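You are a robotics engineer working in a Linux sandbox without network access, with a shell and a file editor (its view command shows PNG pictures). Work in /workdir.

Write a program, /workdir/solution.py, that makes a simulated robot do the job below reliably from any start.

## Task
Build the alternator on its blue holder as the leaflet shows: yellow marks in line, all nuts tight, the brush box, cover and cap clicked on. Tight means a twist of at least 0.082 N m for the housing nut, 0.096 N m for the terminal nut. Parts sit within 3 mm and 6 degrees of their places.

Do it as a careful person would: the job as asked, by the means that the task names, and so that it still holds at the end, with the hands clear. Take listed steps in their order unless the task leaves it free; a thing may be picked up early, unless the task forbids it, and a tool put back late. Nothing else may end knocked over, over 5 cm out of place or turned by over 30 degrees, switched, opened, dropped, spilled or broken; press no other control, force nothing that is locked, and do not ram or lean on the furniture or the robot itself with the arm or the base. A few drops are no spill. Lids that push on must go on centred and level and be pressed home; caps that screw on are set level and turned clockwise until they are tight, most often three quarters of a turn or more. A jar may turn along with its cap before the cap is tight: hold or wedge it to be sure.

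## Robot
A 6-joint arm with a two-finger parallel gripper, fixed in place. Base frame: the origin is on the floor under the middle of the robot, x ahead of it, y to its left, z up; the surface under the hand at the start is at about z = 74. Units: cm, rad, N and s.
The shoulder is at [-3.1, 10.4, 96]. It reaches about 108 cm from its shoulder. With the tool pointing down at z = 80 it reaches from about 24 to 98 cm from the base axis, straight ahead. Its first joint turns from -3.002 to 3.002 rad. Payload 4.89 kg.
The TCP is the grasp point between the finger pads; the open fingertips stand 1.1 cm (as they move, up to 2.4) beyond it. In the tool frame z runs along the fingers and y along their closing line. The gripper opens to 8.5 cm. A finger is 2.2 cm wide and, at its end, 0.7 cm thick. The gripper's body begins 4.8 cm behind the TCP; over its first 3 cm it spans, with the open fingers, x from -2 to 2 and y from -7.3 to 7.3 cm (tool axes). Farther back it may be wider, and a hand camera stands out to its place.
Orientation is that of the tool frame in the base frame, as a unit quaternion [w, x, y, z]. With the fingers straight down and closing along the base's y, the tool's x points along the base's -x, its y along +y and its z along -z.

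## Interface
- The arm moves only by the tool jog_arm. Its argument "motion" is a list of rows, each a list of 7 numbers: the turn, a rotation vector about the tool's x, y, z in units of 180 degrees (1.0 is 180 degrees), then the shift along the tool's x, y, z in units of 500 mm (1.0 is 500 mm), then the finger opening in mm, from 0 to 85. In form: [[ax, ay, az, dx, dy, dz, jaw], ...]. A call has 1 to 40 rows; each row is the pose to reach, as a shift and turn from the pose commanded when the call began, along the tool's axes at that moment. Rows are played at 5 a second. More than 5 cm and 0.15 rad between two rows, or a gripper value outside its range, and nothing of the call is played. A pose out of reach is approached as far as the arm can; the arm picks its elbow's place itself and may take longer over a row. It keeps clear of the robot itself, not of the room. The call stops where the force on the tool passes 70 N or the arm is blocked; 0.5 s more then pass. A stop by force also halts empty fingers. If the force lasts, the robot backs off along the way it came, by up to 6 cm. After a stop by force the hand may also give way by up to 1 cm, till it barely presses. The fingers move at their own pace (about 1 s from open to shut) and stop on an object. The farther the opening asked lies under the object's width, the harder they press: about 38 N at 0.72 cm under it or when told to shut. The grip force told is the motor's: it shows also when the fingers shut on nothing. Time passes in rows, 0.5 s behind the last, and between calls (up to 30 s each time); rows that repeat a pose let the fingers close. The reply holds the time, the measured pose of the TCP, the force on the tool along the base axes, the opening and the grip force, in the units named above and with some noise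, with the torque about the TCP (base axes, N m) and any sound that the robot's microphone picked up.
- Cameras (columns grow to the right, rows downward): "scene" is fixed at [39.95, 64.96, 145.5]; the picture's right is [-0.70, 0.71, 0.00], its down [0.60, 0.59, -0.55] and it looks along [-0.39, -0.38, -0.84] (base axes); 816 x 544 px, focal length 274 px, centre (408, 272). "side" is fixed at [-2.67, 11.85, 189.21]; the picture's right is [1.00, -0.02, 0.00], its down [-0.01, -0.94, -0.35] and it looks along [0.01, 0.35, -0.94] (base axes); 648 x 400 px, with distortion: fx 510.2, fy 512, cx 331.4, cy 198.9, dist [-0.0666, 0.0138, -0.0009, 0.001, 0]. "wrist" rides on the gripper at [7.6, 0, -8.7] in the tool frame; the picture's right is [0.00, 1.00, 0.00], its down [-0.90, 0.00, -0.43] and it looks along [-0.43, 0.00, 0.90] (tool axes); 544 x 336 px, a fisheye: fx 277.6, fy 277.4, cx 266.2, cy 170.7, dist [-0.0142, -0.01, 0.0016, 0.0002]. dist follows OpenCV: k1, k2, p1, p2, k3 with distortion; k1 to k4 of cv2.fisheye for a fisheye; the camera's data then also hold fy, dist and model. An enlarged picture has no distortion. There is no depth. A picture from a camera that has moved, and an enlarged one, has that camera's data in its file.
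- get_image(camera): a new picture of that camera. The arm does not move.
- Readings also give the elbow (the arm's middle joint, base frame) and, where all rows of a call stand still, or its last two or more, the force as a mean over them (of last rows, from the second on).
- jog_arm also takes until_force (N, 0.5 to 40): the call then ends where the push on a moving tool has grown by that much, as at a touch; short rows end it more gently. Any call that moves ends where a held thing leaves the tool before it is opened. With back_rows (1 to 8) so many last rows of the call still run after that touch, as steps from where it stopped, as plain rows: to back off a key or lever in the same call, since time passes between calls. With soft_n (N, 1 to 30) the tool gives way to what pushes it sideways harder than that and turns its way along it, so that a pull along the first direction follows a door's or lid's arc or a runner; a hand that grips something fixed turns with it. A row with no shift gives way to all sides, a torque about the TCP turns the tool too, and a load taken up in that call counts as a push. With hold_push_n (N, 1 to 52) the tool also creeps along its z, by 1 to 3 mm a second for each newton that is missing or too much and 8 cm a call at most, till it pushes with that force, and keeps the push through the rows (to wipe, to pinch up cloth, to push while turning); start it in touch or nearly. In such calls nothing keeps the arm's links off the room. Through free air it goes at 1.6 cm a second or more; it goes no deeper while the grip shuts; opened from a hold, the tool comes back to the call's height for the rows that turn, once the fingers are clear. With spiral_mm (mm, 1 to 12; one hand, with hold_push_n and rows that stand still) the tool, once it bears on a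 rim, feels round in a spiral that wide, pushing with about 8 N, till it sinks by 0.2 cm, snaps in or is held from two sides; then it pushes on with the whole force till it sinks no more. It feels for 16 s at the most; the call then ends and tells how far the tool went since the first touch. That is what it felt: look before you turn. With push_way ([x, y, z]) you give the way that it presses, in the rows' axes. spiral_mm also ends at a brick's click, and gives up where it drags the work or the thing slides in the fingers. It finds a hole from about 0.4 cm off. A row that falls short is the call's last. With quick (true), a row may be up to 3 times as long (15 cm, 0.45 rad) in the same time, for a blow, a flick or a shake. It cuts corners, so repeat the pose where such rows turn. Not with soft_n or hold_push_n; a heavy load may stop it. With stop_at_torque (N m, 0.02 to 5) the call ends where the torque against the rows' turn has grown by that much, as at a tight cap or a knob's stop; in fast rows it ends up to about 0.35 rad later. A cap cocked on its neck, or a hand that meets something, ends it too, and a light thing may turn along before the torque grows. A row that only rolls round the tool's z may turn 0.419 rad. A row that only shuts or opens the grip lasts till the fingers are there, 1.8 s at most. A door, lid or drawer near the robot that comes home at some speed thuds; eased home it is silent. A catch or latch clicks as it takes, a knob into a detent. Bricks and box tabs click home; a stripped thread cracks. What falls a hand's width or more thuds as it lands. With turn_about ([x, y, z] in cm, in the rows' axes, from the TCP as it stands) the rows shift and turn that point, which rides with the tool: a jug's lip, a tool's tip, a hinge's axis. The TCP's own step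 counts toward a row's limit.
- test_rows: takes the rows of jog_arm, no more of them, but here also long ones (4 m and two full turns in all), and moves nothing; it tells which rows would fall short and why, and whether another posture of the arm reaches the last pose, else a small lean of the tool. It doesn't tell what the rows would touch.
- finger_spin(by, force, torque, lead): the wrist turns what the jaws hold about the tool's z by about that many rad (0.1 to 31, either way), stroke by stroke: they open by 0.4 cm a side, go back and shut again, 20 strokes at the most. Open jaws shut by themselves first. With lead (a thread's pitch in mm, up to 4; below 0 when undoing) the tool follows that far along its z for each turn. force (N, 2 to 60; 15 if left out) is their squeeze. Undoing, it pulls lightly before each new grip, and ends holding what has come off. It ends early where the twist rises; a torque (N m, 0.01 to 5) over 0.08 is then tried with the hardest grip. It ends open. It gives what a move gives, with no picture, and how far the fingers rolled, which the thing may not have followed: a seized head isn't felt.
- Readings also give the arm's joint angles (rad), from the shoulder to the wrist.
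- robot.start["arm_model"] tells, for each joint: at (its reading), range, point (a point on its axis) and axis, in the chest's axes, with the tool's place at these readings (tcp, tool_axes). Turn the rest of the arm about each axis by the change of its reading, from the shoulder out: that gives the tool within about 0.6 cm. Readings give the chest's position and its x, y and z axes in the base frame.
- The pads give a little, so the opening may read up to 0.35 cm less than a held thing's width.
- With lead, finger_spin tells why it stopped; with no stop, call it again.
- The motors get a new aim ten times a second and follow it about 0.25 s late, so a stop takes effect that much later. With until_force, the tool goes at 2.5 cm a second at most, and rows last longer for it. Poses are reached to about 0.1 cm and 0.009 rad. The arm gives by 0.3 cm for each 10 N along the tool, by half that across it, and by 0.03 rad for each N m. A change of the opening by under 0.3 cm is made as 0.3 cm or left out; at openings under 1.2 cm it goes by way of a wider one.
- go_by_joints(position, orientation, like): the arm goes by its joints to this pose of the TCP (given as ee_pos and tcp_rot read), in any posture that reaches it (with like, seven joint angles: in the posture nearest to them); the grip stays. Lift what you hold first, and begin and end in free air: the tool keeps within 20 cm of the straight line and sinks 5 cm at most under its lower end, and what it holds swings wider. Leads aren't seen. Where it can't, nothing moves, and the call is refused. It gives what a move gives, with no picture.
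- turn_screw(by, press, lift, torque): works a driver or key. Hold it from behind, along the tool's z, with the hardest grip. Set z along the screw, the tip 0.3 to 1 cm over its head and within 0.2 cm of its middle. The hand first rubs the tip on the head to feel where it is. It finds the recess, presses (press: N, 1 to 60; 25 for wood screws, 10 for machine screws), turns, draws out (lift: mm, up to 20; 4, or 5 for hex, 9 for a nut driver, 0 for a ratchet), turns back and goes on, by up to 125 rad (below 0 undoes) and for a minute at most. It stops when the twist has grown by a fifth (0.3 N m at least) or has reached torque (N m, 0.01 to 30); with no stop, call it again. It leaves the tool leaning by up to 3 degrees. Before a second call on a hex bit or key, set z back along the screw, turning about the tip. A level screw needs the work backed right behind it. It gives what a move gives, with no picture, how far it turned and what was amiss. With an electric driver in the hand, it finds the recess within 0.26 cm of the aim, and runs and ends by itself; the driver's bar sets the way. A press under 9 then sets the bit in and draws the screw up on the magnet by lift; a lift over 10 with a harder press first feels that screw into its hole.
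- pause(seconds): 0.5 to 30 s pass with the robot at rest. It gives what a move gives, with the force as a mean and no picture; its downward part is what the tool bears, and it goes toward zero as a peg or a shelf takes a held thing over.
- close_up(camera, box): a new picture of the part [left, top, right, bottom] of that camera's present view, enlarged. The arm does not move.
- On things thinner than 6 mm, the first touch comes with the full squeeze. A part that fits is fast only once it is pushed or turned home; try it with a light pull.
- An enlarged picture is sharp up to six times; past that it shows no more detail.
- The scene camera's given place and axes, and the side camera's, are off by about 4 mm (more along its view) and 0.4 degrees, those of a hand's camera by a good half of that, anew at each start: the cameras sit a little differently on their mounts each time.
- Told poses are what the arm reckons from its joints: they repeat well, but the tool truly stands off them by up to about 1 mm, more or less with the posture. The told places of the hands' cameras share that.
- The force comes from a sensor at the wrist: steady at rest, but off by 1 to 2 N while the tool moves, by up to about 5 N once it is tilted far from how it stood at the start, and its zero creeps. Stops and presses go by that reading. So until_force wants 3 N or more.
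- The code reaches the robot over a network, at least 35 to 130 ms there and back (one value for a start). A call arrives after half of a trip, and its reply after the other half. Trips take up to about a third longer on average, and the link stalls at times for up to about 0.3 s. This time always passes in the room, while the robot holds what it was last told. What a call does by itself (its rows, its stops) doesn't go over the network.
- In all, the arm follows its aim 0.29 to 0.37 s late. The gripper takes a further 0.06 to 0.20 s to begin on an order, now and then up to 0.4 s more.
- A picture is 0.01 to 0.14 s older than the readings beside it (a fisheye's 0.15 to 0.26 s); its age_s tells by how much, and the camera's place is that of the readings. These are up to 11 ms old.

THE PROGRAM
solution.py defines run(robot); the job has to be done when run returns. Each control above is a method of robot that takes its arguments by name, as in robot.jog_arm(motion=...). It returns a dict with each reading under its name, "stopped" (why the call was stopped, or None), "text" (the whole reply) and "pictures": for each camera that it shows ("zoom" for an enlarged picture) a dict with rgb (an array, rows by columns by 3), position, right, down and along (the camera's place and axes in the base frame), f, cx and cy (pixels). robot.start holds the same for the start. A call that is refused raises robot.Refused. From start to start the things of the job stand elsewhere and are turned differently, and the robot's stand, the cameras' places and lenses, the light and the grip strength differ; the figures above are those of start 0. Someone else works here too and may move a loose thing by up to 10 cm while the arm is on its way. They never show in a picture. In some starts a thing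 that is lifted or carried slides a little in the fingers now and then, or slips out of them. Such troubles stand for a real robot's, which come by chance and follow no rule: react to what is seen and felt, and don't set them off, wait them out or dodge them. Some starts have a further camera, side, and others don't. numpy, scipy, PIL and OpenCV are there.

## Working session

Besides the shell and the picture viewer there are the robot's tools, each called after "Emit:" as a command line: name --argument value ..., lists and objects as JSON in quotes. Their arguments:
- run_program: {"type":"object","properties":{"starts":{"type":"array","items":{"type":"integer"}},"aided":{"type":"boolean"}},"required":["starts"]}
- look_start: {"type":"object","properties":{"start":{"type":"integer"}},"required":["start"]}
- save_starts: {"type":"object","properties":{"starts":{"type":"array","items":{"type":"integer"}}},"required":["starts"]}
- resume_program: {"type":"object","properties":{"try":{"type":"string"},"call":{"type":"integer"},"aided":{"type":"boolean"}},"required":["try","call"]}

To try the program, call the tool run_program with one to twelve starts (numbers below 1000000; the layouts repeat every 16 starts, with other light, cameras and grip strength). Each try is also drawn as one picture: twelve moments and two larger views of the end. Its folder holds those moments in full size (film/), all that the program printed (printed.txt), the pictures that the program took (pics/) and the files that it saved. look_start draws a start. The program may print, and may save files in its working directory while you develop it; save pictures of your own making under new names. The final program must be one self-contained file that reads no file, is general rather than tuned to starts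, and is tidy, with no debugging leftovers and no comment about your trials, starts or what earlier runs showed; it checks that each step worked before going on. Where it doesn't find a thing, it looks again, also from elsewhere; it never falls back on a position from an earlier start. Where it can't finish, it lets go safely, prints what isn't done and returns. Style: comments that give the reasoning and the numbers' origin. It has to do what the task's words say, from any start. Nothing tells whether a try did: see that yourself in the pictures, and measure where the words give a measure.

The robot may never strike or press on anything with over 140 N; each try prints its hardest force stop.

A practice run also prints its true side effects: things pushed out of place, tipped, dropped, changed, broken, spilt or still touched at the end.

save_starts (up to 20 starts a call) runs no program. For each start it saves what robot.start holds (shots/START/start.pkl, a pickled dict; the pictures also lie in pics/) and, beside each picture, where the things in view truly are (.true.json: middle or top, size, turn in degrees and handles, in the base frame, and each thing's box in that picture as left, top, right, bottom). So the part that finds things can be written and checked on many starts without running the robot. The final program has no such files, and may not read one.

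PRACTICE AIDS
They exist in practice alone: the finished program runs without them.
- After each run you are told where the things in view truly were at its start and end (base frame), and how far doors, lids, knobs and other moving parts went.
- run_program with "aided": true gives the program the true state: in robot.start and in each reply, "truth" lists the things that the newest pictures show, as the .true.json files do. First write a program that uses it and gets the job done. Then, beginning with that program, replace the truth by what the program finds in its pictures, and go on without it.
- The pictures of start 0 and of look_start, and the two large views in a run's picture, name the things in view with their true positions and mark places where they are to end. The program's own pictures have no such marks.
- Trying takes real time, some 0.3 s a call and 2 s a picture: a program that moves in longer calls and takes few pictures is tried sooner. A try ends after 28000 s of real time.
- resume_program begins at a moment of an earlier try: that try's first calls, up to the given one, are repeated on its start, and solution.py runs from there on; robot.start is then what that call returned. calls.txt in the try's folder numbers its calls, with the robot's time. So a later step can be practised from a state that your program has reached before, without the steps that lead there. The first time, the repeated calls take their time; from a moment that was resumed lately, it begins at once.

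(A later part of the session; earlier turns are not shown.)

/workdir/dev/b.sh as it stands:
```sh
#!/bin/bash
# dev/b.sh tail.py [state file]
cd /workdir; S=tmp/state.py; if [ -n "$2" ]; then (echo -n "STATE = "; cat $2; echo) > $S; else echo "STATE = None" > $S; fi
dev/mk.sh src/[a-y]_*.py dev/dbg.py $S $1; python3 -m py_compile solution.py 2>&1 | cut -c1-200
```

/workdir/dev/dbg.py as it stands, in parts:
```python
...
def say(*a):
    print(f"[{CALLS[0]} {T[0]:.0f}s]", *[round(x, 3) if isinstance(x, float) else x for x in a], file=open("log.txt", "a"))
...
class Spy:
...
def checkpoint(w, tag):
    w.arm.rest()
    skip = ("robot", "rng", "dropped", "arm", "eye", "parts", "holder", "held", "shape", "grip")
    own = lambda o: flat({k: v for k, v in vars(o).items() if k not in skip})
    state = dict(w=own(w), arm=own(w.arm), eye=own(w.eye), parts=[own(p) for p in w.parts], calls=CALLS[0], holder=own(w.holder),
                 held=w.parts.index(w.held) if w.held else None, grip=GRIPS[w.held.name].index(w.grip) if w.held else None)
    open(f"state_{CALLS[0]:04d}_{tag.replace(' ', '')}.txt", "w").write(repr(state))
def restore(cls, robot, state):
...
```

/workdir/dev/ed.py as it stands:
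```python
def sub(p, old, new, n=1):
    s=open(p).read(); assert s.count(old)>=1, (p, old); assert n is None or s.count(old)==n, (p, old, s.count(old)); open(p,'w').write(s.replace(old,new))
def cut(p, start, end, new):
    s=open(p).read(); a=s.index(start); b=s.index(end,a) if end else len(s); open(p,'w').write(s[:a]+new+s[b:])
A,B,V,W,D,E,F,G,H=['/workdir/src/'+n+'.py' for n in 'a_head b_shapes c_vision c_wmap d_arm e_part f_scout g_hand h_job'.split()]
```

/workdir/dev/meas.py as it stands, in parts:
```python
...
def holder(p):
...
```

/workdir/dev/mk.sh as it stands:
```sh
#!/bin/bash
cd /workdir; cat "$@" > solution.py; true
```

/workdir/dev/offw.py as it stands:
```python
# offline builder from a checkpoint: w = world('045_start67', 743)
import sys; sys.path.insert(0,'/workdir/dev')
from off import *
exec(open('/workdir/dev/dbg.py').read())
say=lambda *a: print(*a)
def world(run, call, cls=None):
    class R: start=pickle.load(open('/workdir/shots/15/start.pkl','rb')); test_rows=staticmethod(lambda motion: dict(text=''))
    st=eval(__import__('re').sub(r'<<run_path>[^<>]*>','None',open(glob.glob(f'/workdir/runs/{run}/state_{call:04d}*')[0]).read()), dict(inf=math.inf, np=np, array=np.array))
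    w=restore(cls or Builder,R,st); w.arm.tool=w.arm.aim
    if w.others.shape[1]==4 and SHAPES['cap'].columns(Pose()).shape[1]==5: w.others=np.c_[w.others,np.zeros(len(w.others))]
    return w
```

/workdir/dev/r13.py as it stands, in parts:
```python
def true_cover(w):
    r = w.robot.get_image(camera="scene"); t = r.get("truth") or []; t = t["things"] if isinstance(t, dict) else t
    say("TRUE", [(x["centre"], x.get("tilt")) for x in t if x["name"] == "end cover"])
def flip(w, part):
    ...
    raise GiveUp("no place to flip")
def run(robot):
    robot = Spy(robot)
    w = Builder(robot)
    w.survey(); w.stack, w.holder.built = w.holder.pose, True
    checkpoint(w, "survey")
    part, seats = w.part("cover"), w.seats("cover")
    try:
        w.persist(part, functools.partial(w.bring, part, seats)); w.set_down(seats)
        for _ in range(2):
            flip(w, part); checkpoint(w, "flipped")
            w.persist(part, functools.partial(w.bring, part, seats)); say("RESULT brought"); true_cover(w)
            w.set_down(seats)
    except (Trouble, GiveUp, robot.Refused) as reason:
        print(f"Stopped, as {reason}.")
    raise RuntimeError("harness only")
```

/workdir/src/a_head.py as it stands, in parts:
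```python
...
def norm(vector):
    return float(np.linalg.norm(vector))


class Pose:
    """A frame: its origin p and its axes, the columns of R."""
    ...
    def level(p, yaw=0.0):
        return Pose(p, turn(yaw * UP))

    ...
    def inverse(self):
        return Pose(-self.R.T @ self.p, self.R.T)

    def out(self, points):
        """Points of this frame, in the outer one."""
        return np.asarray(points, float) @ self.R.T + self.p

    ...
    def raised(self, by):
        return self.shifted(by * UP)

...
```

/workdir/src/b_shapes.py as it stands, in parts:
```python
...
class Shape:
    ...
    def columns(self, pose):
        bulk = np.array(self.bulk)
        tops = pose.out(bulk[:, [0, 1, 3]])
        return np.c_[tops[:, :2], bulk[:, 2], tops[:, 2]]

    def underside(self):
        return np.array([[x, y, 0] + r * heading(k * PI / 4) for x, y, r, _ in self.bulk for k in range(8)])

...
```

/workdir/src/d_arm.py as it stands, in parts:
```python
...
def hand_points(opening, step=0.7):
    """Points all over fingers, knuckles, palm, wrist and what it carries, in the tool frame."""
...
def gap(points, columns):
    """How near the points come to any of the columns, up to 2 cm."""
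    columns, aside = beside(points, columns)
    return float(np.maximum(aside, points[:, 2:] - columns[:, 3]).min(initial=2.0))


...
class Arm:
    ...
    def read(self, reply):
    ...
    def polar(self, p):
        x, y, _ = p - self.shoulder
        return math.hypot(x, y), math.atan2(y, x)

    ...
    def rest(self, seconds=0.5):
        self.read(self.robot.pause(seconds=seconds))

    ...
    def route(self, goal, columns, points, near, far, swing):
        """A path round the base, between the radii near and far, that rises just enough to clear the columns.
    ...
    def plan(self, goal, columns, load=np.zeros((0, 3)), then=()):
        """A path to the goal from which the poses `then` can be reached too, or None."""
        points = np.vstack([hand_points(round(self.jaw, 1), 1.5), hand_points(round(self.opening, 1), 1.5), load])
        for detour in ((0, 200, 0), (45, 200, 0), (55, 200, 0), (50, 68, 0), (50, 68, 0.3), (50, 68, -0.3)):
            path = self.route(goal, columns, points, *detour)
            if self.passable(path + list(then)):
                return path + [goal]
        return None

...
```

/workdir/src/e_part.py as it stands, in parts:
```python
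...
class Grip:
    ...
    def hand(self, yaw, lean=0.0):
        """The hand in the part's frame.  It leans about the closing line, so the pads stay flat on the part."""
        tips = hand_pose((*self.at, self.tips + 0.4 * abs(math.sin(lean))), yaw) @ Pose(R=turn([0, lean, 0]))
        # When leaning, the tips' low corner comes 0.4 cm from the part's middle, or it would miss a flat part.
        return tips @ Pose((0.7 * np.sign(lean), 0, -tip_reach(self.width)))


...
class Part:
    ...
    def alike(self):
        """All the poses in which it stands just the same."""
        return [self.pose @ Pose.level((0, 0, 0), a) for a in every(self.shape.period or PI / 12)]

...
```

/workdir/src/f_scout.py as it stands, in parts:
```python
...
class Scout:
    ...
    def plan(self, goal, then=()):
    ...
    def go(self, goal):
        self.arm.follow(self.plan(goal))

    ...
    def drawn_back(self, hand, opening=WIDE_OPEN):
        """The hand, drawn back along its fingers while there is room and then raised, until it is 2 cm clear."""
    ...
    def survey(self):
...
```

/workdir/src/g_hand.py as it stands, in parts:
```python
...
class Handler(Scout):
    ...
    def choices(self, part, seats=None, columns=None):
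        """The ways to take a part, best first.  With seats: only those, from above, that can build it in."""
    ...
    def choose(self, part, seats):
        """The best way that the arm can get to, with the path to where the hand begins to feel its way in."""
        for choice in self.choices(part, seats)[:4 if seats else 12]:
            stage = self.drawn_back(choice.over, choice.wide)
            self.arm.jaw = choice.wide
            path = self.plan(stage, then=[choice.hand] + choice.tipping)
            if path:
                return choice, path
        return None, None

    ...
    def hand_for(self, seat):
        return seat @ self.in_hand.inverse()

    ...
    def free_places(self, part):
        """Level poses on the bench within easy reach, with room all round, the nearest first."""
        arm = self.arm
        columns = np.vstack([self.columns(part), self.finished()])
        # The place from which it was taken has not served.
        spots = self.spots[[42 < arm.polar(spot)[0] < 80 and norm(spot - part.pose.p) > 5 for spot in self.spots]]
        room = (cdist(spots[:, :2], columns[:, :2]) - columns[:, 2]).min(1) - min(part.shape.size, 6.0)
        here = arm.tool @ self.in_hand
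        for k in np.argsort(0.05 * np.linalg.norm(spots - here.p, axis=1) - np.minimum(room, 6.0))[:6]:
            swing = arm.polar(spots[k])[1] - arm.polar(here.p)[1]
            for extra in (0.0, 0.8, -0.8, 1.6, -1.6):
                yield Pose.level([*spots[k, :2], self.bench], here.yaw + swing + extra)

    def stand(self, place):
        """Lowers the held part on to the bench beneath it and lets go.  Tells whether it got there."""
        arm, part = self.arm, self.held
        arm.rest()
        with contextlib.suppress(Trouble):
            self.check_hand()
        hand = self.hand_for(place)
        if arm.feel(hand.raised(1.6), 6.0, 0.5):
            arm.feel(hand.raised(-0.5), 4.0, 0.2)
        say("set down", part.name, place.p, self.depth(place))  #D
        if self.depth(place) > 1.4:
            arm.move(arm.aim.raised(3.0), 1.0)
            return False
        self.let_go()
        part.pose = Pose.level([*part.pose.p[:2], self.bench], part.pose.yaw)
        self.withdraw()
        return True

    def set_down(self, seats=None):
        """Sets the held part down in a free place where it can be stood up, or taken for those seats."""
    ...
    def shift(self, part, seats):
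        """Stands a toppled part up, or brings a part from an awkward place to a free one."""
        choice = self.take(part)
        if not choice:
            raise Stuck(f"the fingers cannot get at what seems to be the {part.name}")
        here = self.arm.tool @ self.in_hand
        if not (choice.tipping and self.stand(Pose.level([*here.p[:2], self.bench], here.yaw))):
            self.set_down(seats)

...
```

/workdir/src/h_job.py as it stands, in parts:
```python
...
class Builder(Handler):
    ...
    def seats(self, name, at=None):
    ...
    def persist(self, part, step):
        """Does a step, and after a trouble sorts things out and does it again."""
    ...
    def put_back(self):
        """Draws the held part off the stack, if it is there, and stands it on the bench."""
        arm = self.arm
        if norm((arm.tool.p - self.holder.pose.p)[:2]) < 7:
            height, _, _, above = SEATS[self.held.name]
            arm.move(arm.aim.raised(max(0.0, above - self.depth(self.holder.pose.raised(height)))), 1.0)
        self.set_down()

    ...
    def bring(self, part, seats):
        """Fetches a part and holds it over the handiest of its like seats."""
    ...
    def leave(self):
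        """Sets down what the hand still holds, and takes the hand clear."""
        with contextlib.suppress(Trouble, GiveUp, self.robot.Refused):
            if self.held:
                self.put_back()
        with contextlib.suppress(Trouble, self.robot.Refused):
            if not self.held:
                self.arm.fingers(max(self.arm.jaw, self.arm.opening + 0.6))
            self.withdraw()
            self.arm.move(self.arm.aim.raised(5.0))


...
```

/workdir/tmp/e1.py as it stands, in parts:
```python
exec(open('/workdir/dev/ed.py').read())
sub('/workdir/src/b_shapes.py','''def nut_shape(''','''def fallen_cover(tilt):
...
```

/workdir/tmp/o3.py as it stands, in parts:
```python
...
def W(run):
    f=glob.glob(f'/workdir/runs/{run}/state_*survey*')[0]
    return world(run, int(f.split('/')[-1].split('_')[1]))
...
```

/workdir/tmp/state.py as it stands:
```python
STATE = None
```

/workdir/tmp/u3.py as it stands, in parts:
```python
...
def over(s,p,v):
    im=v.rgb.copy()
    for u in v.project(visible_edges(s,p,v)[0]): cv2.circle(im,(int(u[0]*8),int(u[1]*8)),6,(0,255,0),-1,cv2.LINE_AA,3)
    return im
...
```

View /workdir/tmp/s.png

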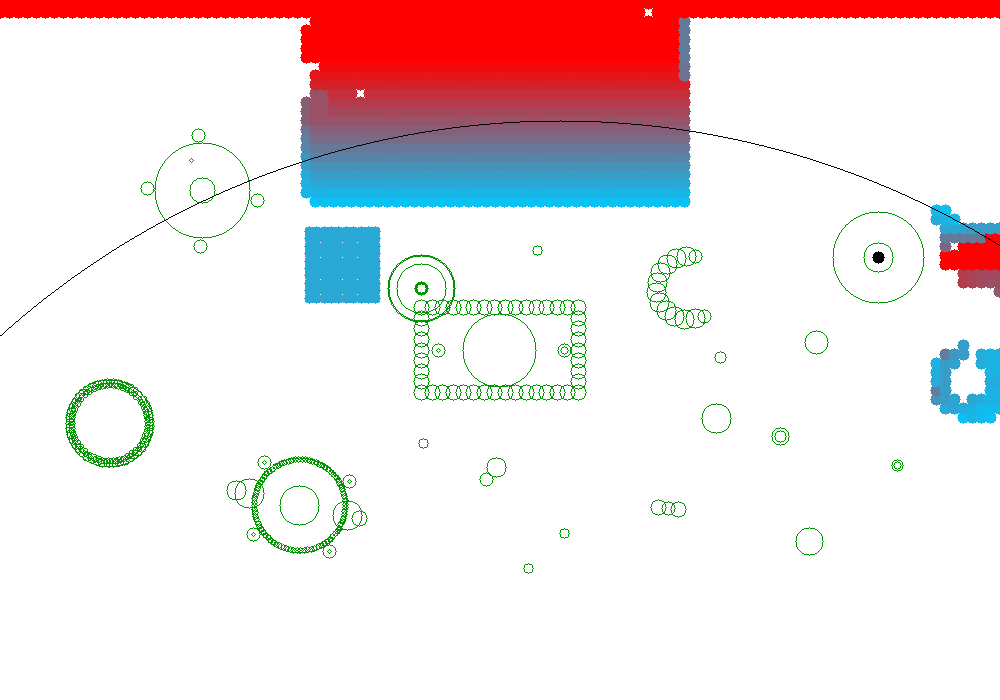

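```bash
cd /workdir && cat > tmp/e2.py <<'E'
exec(open('/workdir/dev/ed.py').read())
sub(D,'''        for detour in ((0, 200, 0), (45, 200, 0), (55, 200, 0), (50, 68, 0), (50, 68, 0.3), (50, 68, -0.3)):
            path = self.route(goal, columns, points, *detour)
''','''        detours = ((0, 200, 0), (45, 200, 0), (55, 200, 0), (50, 68, 0), (50, 68, 0.3), (50, 68, -0.3))
        # A load may have stood nearer than 2 cm to something too tall to rise over.  It may stay that near.
        aside = (cdist(self.aim.out(points)[:, :2], columns[:, :2]) - columns[:, 2]).min(0)
        cuts = np.clip(2.3 - aside, 0.0, 3.0) * (columns[:, 3] > self.aim.p[2]) * (len(load) > 0)
        for cut, detour in itertools.product((0.0, cuts)[:1 + cuts.any()], detours):
            path = self.route(goal, columns - np.outer(cut, [0, 0, 1, 0]), points, *detour)
''')
sub(G,'''        for choice in self.choices(part, seats)[:4 if seats else 12]:
''','''        ways = self.choices(part, seats)
        # The best ways are much alike.  Where the robot is in its own way for them, a sample of the rest is tried.
        for choice in ways[:4] if seats else ways[:10] + ways[10::1 + len(ways) // 20]:
''')
sub(G,'''        # The place from which it was taken has not served.
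        spots = self.spots[[42 < arm.polar(spot)[0] < 80 and norm(spot - part.pose.p) > 5 for spot in self.spots]]
''','''        r, bearing = np.transpose([arm.polar(spot) for spot in self.spots])
        # The robot's mast is behind it.  The place from which the part was taken has not served.
        spots = self.spots[(r > 42) & (r < 80) & (abs(bearing) < 2.1) & (cdist(self.spots, [part.pose.p])[:, 0] > 5)]
''')
sub(G,'''    def stand(self, place):
        """Lowers the held part on to the bench beneath it and lets go.  Tells whether it got there."""
        arm, part = self.arm, self.held
        arm.rest()
''','''    def stand(self, place=None):
        """Lowers the held part on to the bench beneath it and lets go.  Tells whether it got there."""
        arm, part, here = self.arm, self.held, self.arm.tool @ self.in_hand
        place = place or Pose.level([*here.p[:2], self.bench], here.yaw)
        arm.rest()
''')
sub(G,'''        here = self.arm.tool @ self.in_hand
        if not (choice.tipping and self.stand(Pose.level([*here.p[:2], self.bench], here.yaw))):
''','''        if not (choice.tipping and self.stand()):
''')
sub(H,'''        with contextlib.suppress(Trouble, GiveUp, self.robot.Refused):
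            if self.held:
                self.put_back()
''','''        for way in (self.put_back, self.stand):
            with contextlib.suppress(Trouble, GiveUp, self.robot.Refused):
                if self.held:
                    way()
''')
E
python3 tmp/e2.py; cat > tmp/c3.py <<'E'
exec(open('/workdir/tmp/o3.py').read().split('if __name__')[0])
w=W('055_start166'); part=w.part('cover'); seats=w.seats('cover'); arm=w.arm
for ch in w.choices(part,seats):
    arm.jaw=2.6; arm.opening=3.35; w.held=None
    arm.aim=arm.tool=w.drawn_back(ch.over,ch.wide); w.held=part; w.in_hand=ch.hand.inverse()@ch.pose
    goal=w.hand_for(seats[0]).raised(5.2); t=time.time()
    path=w.plan(goal); print(arm.aim.p, path and len(path), round(time.time()-t,2))
    if path:
        load=w.in_hand.out(part.shape.underside()); pts=np.vstack([hand_points(3.4),load])
        print([(p.p.round(0).tolist(),round(gap(p.out(pts),w.columns()),1)) for p in path[:8]])
    print([p.p for p in itertools.islice(w.free_places(part),0,None,5)])
    w.held=None
E
python3 tmp/c3.py; grep -c "fall short" runs/055_start160/log.txt; grep "fall short" runs/055_start160/log.txt | cut -c1-260 | tail -3
```

```text
[85.95  30.052 96.498] 30 0.13
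[([86.0, 30.0, 96.0], 1.6), ([85.0, 31.0, 96.0], 2.0), ([84.0, 33.0, 96.0], 2.0), ([82.0, 34.0, 96.0], 2.0), ([81.0, 35.0, 96.0], 2.0), ([80.0, 36.0, 96.0], 2.0), ([78.0, 37.0, 96.0], 2.0), ([77.0, 38.0, 96.0], 2.0)]
[array([61.206,  1.291, 74.097]), array([46.274, 16.058, 74.097]), array([63.316,  3.424, 74.097]), array([ 3.589, 62.49 , 74.097]), array([ 1.48 , 60.357, 74.097]), array([ 1.456, 64.599, 74.097])]
0
```

```bash
cd /workdir && python3 - <<'E'
s=open('dev/r13.py').read()
s=s[:s.index('def run(robot)')]+'''def run(robot):
    robot = Spy(robot)
    if robot.start["time"] > 50:
        w = restore(Builder, robot, STATE); flips = 0
    else:
        w = Builder(robot); flips = 1
        w.survey(); w.stack, w.holder.built = w.holder.pose, True
        checkpoint(w, "survey")
    part, seats = w.part("cover"), w.seats("cover")
    def there_and_back():
        w.bring(part, seats); say("RESULT brought"); true_cover(w); w.set_down(seats)
    try:
        w.persist(part, there_and_back)
        for _ in range(flips):
            w.persist(part, lambda: flip(w, part)); checkpoint(w, "flipped")
            w.persist(part, there_and_back)
    except (Trouble, GiveUp, robot.Refused) as reason:
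        print(f"Stopped, as {reason}.")
    raise RuntimeError("harness only")
'''
open('dev/r13.py','w').write(s)
E
dev/b.sh dev/r13.py runs/055_start160/state_0171_flipped.txt
```

```text
(no output)
```

Emit:
run_program --starts '[166,162,155,163]' --aided true

```text
start 166: the program crashed; ended at 432 s after 267 calls; force stops 0; side effects: none; picture: runs/056_start166/film.png
truly, at the start (base frame, cm): drive end housing middle [20.8, 56.2, 78.9], turned 122.0 degrees; large bearing middle [60.4, 30.1, 74.5], turned -85.0 degrees; wound stator middle [12.6, 77.4, 76.2], turned 174.0 degrees; small rotor middle [47.7, 63.5, 80.9], turned -44.0 degrees; small bearing middle [74.3, 27.9, 74.4], turned 131.0 degrees; bearing sleeve middle [58.1, 13.1, 74.5], turned 154.0 degrees; slip ring housing middle [38.1, 88.4, 79.0], turned 87.0 degrees; small rectifier middle [67.6, 43.3, 75.0], turned 53.0 degrees; blue regulator middle [49.6, 26.8, 75.0], turned -50.0 degrees; terminal bush middle [64.2, 23.6, 75.2], turned 141.0 degrees; housing nut middle [39.6, 32.8, 74.5], turned -46.0 degrees; housing nut middle [59.7, 57.3, 74.5], turned 1.0 degrees; housing nut middle [33.9, 32.9, 74.5], turned -127.0 degrees; housing nut middle [35.6, 51.2, 74.5], turned -53.0 degrees; brush box middle [38.8, 43.4, 75.0], turned -85.0 degrees; end cover middle [85.9, 29.9, 76.3], turned 129.0 degrees
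truly, at the end (base frame, cm): drive end housing middle [20.8, 56.2, 78.9], turned 122.0 degrees; large bearing middle [60.4, 30.1, 74.5], turned -85.0 degrees; wound stator middle [12.6, 77.4, 76.2], turned 174.0 degrees; small rotor middle [47.7, 63.5, 80.9], turned -44.0 degrees; small bearing middle [74.3, 27.9, 74.4], turned 131.0 degrees; bearing sleeve middle [58.1, 13.1, 74.5], turned 154.0 degrees; slip ring housing middle [38.1, 88.4, 79.0], turned 87.0 degrees; small rectifier middle [67.6, 43.3, 75.0], turned 53.0 degrees; blue regulator middle [49.6, 26.8, 75.0], turned -50.0 degrees; terminal bush middle [64.2, 23.6, 75.2], turned 141.0 degrees; housing nut middle [39.6, 32.8, 74.5], turned -46.0 degrees; housing nut middle [33.9, 32.9, 74.5], turned -127.0 degrees; brush box middle [38.8, 43.4, 75.0], turned -85.0 degrees; end cover middle [-0.3, 67.7, 79.2], turned 175.0 degrees; terminal cap middle [71.0, 12.2, 74.7], turned -64.0 degrees; wooden rotor block middle [43.3, 71.5, 76.2], turned -45.0 degrees
Trying again: the fingers cannot get at what seems to be the cover.
Trying again: the fingers cannot get at what seems to be the cover.
Trying again: the fingers cannot get at what seems to be the cover.
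Trying again: the fingers cannot get at what seems to be the cover.
Trying again: the fingers cannot get at what seems to be the cover.
Trying again: the fingers cannot get at what seems to be the cover.
Trying again: the fingers cannot get at what seems to be the cover.
Trying again: the fingers cannot get at what seems to be the cover.
Trying again: the fingers cannot get at what seems to be the cover.
Stopped, as the cover would not go in.
Traceback (most recent call last):
  File "solution.py", line 2625, in run
    raise RuntimeError("harness only")
RuntimeError: harness only

start 162: the program crashed; ended at 446 s after 274 calls; force stops 0; side effects: none; picture: runs/056_start162/film.png
truly, at the start (base frame, cm): drive end housing middle [59.1, 10.1, 78.9], turned -90.0 degrees; large bearing middle [40.2, -21.8, 74.5], turned -29.0 degrees; wound stator middle [40.2, 26.9, 76.2], turned 24.0 degrees; small rotor middle [35.2, 8.5, 80.9], turned -75.0 degrees; small bearing middle [39.7, -55.0, 74.4], turned -4.0 degrees; bearing sleeve middle [43.7, -49.7, 74.5], turned -14.0 degrees; slip ring housing middle [65.0, 29.8, 79.0], turned -23.0 degrees; small rectifier middle [47.5, -10.4, 75.0], turned 33.0 degrees; blue regulator middle [54.6, -32.5, 75.0], turned 150.0 degrees; terminal bush middle [61.6, -47.4, 75.2], turned -161.0 degrees; housing nut middle [58.1, -42.2, 74.5], turned -150.0 degrees; housing nut middle [49.2, -18.4, 74.5], turned -175.0 degrees; housing nut middle [50.1, -37.3, 74.5], turned -168.0 degrees; housing nut middle [63.3, -34.5, 74.5], turned -102.0 degrees; brush box middle [46.0, -28.4, 75.0], turned 123.0 degrees; end cover middle [78.6, -41.3, 76.3], turned -96.0 degrees
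truly, at the end (base frame, cm): drive end housing middle [59.1, 10.1, 78.9], turned -90.0 degrees; large bearing middle [40.2, -21.8, 74.5], turned -29.0 degrees; wound stator middle [40.2, 26.9, 76.2], turned 24.0 degrees; small rotor middle [35.2, 8.5, 80.9], turned -75.0 degrees; small bearing middle [39.7, -55.0, 74.4], turned -4.0 degrees; bearing sleeve middle [43.7, -49.7, 74.5], turned -14.0 degrees; slip ring housing middle [65.0, 29.8, 79.0], turned -23.0 degrees; small rectifier middle [47.5, -10.4, 75.0], turned 33.0 degrees; blue regulator middle [54.6, -32.5, 75.0], turned 150.0 degrees; terminal bush middle [61.6, -47.4, 75.2], turned -161.0 degrees; housing nut middle [58.1, -42.2, 74.5], turned -150.0 degrees; housing nut middle [49.2, -18.4, 74.5], turned -175.0 degrees; housing nut middle [50.1, -37.3, 74.5], turned -168.0 degrees; housing nut middle [63.3, -34.5, 74.5], turned -102.0 degrees; brush box middle [46.0, -28.4, 75.0], turned 123.0 degrees; end cover middle [73.3, -35.2, 79.2], turned 134.0 degrees
Trying again: the fingers cannot get at what seems to be the cover.
Trying again: the fingers cannot get at what seems to be the cover.
Trying again: the fingers cannot get at what seems to be the cover.
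Trying again: the fingers cannot get at what seems to be the cover.
Trying again: the fingers cannot get at what seems to be the cover.
Trying again: the fingers cannot get at what seems to be the cover.
Trying again: the fingers cannot get at what seems to be the cover.
Trying again: the fingers cannot get at what seems to be the cover.
Trying again: the fingers cannot get at what seems to be the cover.
Stopped, as the cover would not go in.
Traceback (most recent call last):
  File "solution.py", line 2625, in run
    raise RuntimeError("harness only")
RuntimeError: harness only

start 155: the program crashed; ended at 238 s after 156 calls; force stops 0; side effects: none; picture: runs/056_start155/film.png
truly, at the start (base frame, cm): drive end housing middle [52.3, 11.8, 78.9], turned 83.0 degrees; large bearing middle [52.2, -1.4, 74.5], turned -14.0 degrees; wound stator middle [47.7, 33.3, 76.2], turned 15.0 degrees; small rotor middle [65.8, 15.4, 80.9], turned 8.0 degrees; small bearing middle [49.7, -50.5, 74.4], turned 56.0 degrees; bearing sleeve middle [38.7, -3.8, 74.5], turned -116.0 degrees; slip ring housing middle [70.2, 29.4, 79.0], turned 160.0 degrees; small rectifier middle [70.3, -31.6, 75.0], turned 8.0 degrees; blue regulator middle [53.4, -19.8, 75.0], turned 71.0 degrees; terminal bush middle [49.3, -37.7, 75.2], turned 81.0 degrees; housing nut middle [62.6, -36.9, 74.5], turned 175.0 degrees; housing nut middle [54.9, -25.9, 74.5], turned -110.0 degrees; housing nut middle [43.2, -11.3, 74.5], turned 102.0 degrees; housing nut middle [49.9, -12.5, 74.5], turned -111.0 degrees; brush box middle [62.7, -48.7, 75.0], turned -72.0 degrees; end cover middle [78.2, -44.7, 76.3], turned -125.0 degrees
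truly, at the end (base frame, cm): drive end housing middle [52.3, 11.8, 78.9], turned 83.0 degrees; large bearing middle [52.2, -1.4, 74.5], turned -14.0 degrees; wound stator middle [47.7, 33.3, 76.2], turned 15.0 degrees; small rotor middle [65.8, 15.4, 80.9], turned 8.0 degrees; small bearing middle [49.7, -50.5, 74.4], turned 56.0 degrees; bearing sleeve middle [38.7, -3.8, 74.5], turned -116.0 degrees; slip ring housing middle [70.2, 29.4, 79.0], turned 160.0 degrees; small rectifier middle [70.3, -31.6, 75.0], turned 8.0 degrees; blue regulator middle [53.4, -19.8, 75.0], turned 71.0 degrees; terminal bush middle [49.3, -37.7, 75.2], turned 81.0 degrees; housing nut middle [62.6, -36.9, 74.5], turned 175.0 degrees; housing nut middle [54.9, -25.9, 74.5], turned -110.0 degrees; housing nut middle [43.2, -11.3, 74.5], turned 102.0 degrees; housing nut middle [49.9, -12.5, 74.5], turned -111.0 degrees; brush box middle [62.7, -48.7, 75.0], turned -72.0 degrees; end cover middle [39.7, -28.0, 76.3], turned -122.0 degrees
Traceback (most recent call last):
  File "solution.py", line 2625, in run
    raise RuntimeError("harness only")
RuntimeError: harness only

start 163: the program crashed; ended at 187 s after 103 calls; force stops 0; side effects: none; picture: runs/056_start163/film.png
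truly, at the start (base frame, cm): drive end housing middle [41.0, 7.2, 78.9], turned -125.0 degrees; large bearing middle [58.8, 15.8, 74.5], turned 174.0 degrees; wound stator middle [42.8, 42.3, 76.2], turned 11.0 degrees; small rotor middle [69.2, 11.8, 81.2], turned -123.0 degrees; small bearing middle [73.4, -32.1, 74.4], turned 82.0 degrees; bearing sleeve middle [71.3, 2.2, 74.5], turned 101.0 degrees; slip ring housing middle [59.5, 34.9, 79.0], turned 64.0 degrees; small rectifier middle [67.5, -24.1, 75.0], turned -11.0 degrees; blue regulator middle [53.5, -35.2, 75.0], turned -155.0 degrees; terminal bush middle [54.5, -26.8, 75.2], turned -178.0 degrees; housing nut middle [35.2, -35.4, 74.5], turned -178.0 degrees; housing nut middle [71.3, -5.0, 74.5], turned 150.0 degrees; housing nut middle [63.7, -15.7, 74.5], turned -74.0 degrees; housing nut middle [43.3, -31.9, 74.5], turned 28.0 degrees; brush box middle [60.8, -35.1, 75.0], turned 156.0 degrees; end cover middle [75.3, -44.2, 76.3], turned -15.0 degrees
truly, at the end (base frame, cm): drive end housing middle [41.0, 7.2, 78.9], turned -125.0 degrees; large bearing middle [58.8, 15.8, 74.5], turned 174.0 degrees; wound stator middle [42.8, 42.3, 76.2], turned 11.0 degrees; small rotor middle [69.2, 11.8, 81.2], turned -123.0 degrees; small bearing middle [73.4, -32.1, 74.4], turned 82.0 degrees; bearing sleeve middle [71.3, 2.2, 74.5], turned 101.0 degrees; slip ring housing middle [59.5, 34.9, 79.0], turned 64.0 degrees; small rectifier middle [67.5, -24.1, 75.0], turned -11.0 degrees; blue regulator middle [53.5, -35.2, 75.0], turned -155.0 degrees; terminal bush middle [54.5, -26.8, 75.2], turned -178.0 degrees; housing nut middle [35.2, -35.4, 74.5], turned -178.0 degrees; housing nut middle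 [71.3, -5.0, 74.5], turned 150.0 degrees; housing nut middle [63.7, -15.7, 74.5], turned -74.0 degrees; housing nut middle [43.3, -31.9, 74.5], turned 28.0 degrees; brush box middle [60.8, -35.1, 75.0], turned 156.0 degrees; end cover middle [35.3, -41.7, 79.2], turned 0.0 degrees
Trying again: the part slipped out of the fingers.
Stopped, as no leaning grip.
Traceback (most recent call last):
  File "solution.py", line 2625, in run
    raise RuntimeError("harness only")
RuntimeError: harness only
```

Emit:
resume_program --try "055_start160" --call 171 --aided true

```text
start 160: the program crashed; ended at 212 s after 233 calls; force stops 0; side effects: none; picture: runs/057_start160/film.png
truly, at the start (base frame, cm): drive end housing middle [1.6, 38.5, 78.9], turned 67.0 degrees; large bearing middle [8.3, 68.2, 74.5], turned 77.0 degrees; wound stator middle [-17.7, 52.4, 76.2], turned 0.0 degrees; small rotor middle [-31.0, 52.9, 80.9], turned -44.0 degrees; small bearing middle [33.8, 35.9, 74.4], turned 52.0 degrees; bearing sleeve middle [-11.9, 36.3, 74.5], turned 49.0 degrees; slip ring housing middle [-37.2, 73.3, 79.0], turned -137.0 degrees; small rectifier middle [28.1, 54.9, 75.0], turned -149.0 degrees; blue regulator middle [15.6, 44.1, 75.0], turned 48.0 degrees; terminal bush middle [12.7, 58.7, 75.2], turned -32.0 degrees; housing nut middle [17.0, 33.1, 74.5], turned 56.0 degrees; housing nut middle [15.8, 50.9, 74.5], turned 43.0 degrees; housing nut middle [35.4, 74.1, 74.5], turned -45.0 degrees; housing nut middle [25.9, 47.2, 74.5], turned -178.0 degrees; brush box middle [37.9, 61.5, 75.0], turned -144.0 degrees; end cover middle [32.4, 83.1, 76.3], turned 171.0 degrees
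truly, at the end (base frame, cm): drive end housing middle [1.6, 38.5, 78.9], turned 67.0 degrees; large bearing middle [8.3, 68.2, 74.5], turned 77.0 degrees; wound stator middle [-17.7, 52.4, 76.2], turned 0.0 degrees; small rotor middle [-31.0, 52.9, 80.9], turned -44.0 degrees; small bearing middle [33.8, 35.9, 74.4], turned 52.0 degrees; bearing sleeve middle [-11.9, 36.3, 74.5], turned 49.0 degrees; slip ring housing middle [-37.2, 73.3, 79.0], turned -137.0 degrees; small rectifier middle [28.1, 54.9, 75.0], turned -149.0 degrees; blue regulator middle [15.6, 44.1, 75.0], turned 48.0 degrees; terminal bush middle [12.7, 58.7, 75.2], turned -32.0 degrees; housing nut middle [17.0, 33.1, 74.5], turned 56.0 degrees; housing nut middle [15.8, 50.9, 74.5], turned 43.0 degrees; housing nut middle [35.4, 74.1, 74.5], turned -45.0 degrees; housing nut middle [25.9, 47.2, 74.5], turned -178.0 degrees; brush box middle [37.9, 61.5, 75.0], turned -144.0 degrees; end cover middle [-26.9, 31.5, 79.2], turned 54.0 degrees
Trying again: the arm did not get through: out of reach.
Stopped, as the arm cannot get to the cover.
Traceback (most recent call last):
  File "solution.py", line 2625, in run
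    raise RuntimeError("harness only")
RuntimeError: harness only
```

```bash
cd /workdir; ls; wc -l src/*.py
```

```text
__pycache__
dev
old
pics
runs
shots
solution.py
src
start0
tmp
    96 src/a_head.py
   371 src/b_shapes.py
   263 src/c_vision.py
   228 src/c_wmap.py
   321 src/d_arm.py
   145 src/e_part.py
   277 src/f_scout.py
   356 src/g_hand.py
   444 src/h_job.py
  2501 total
```

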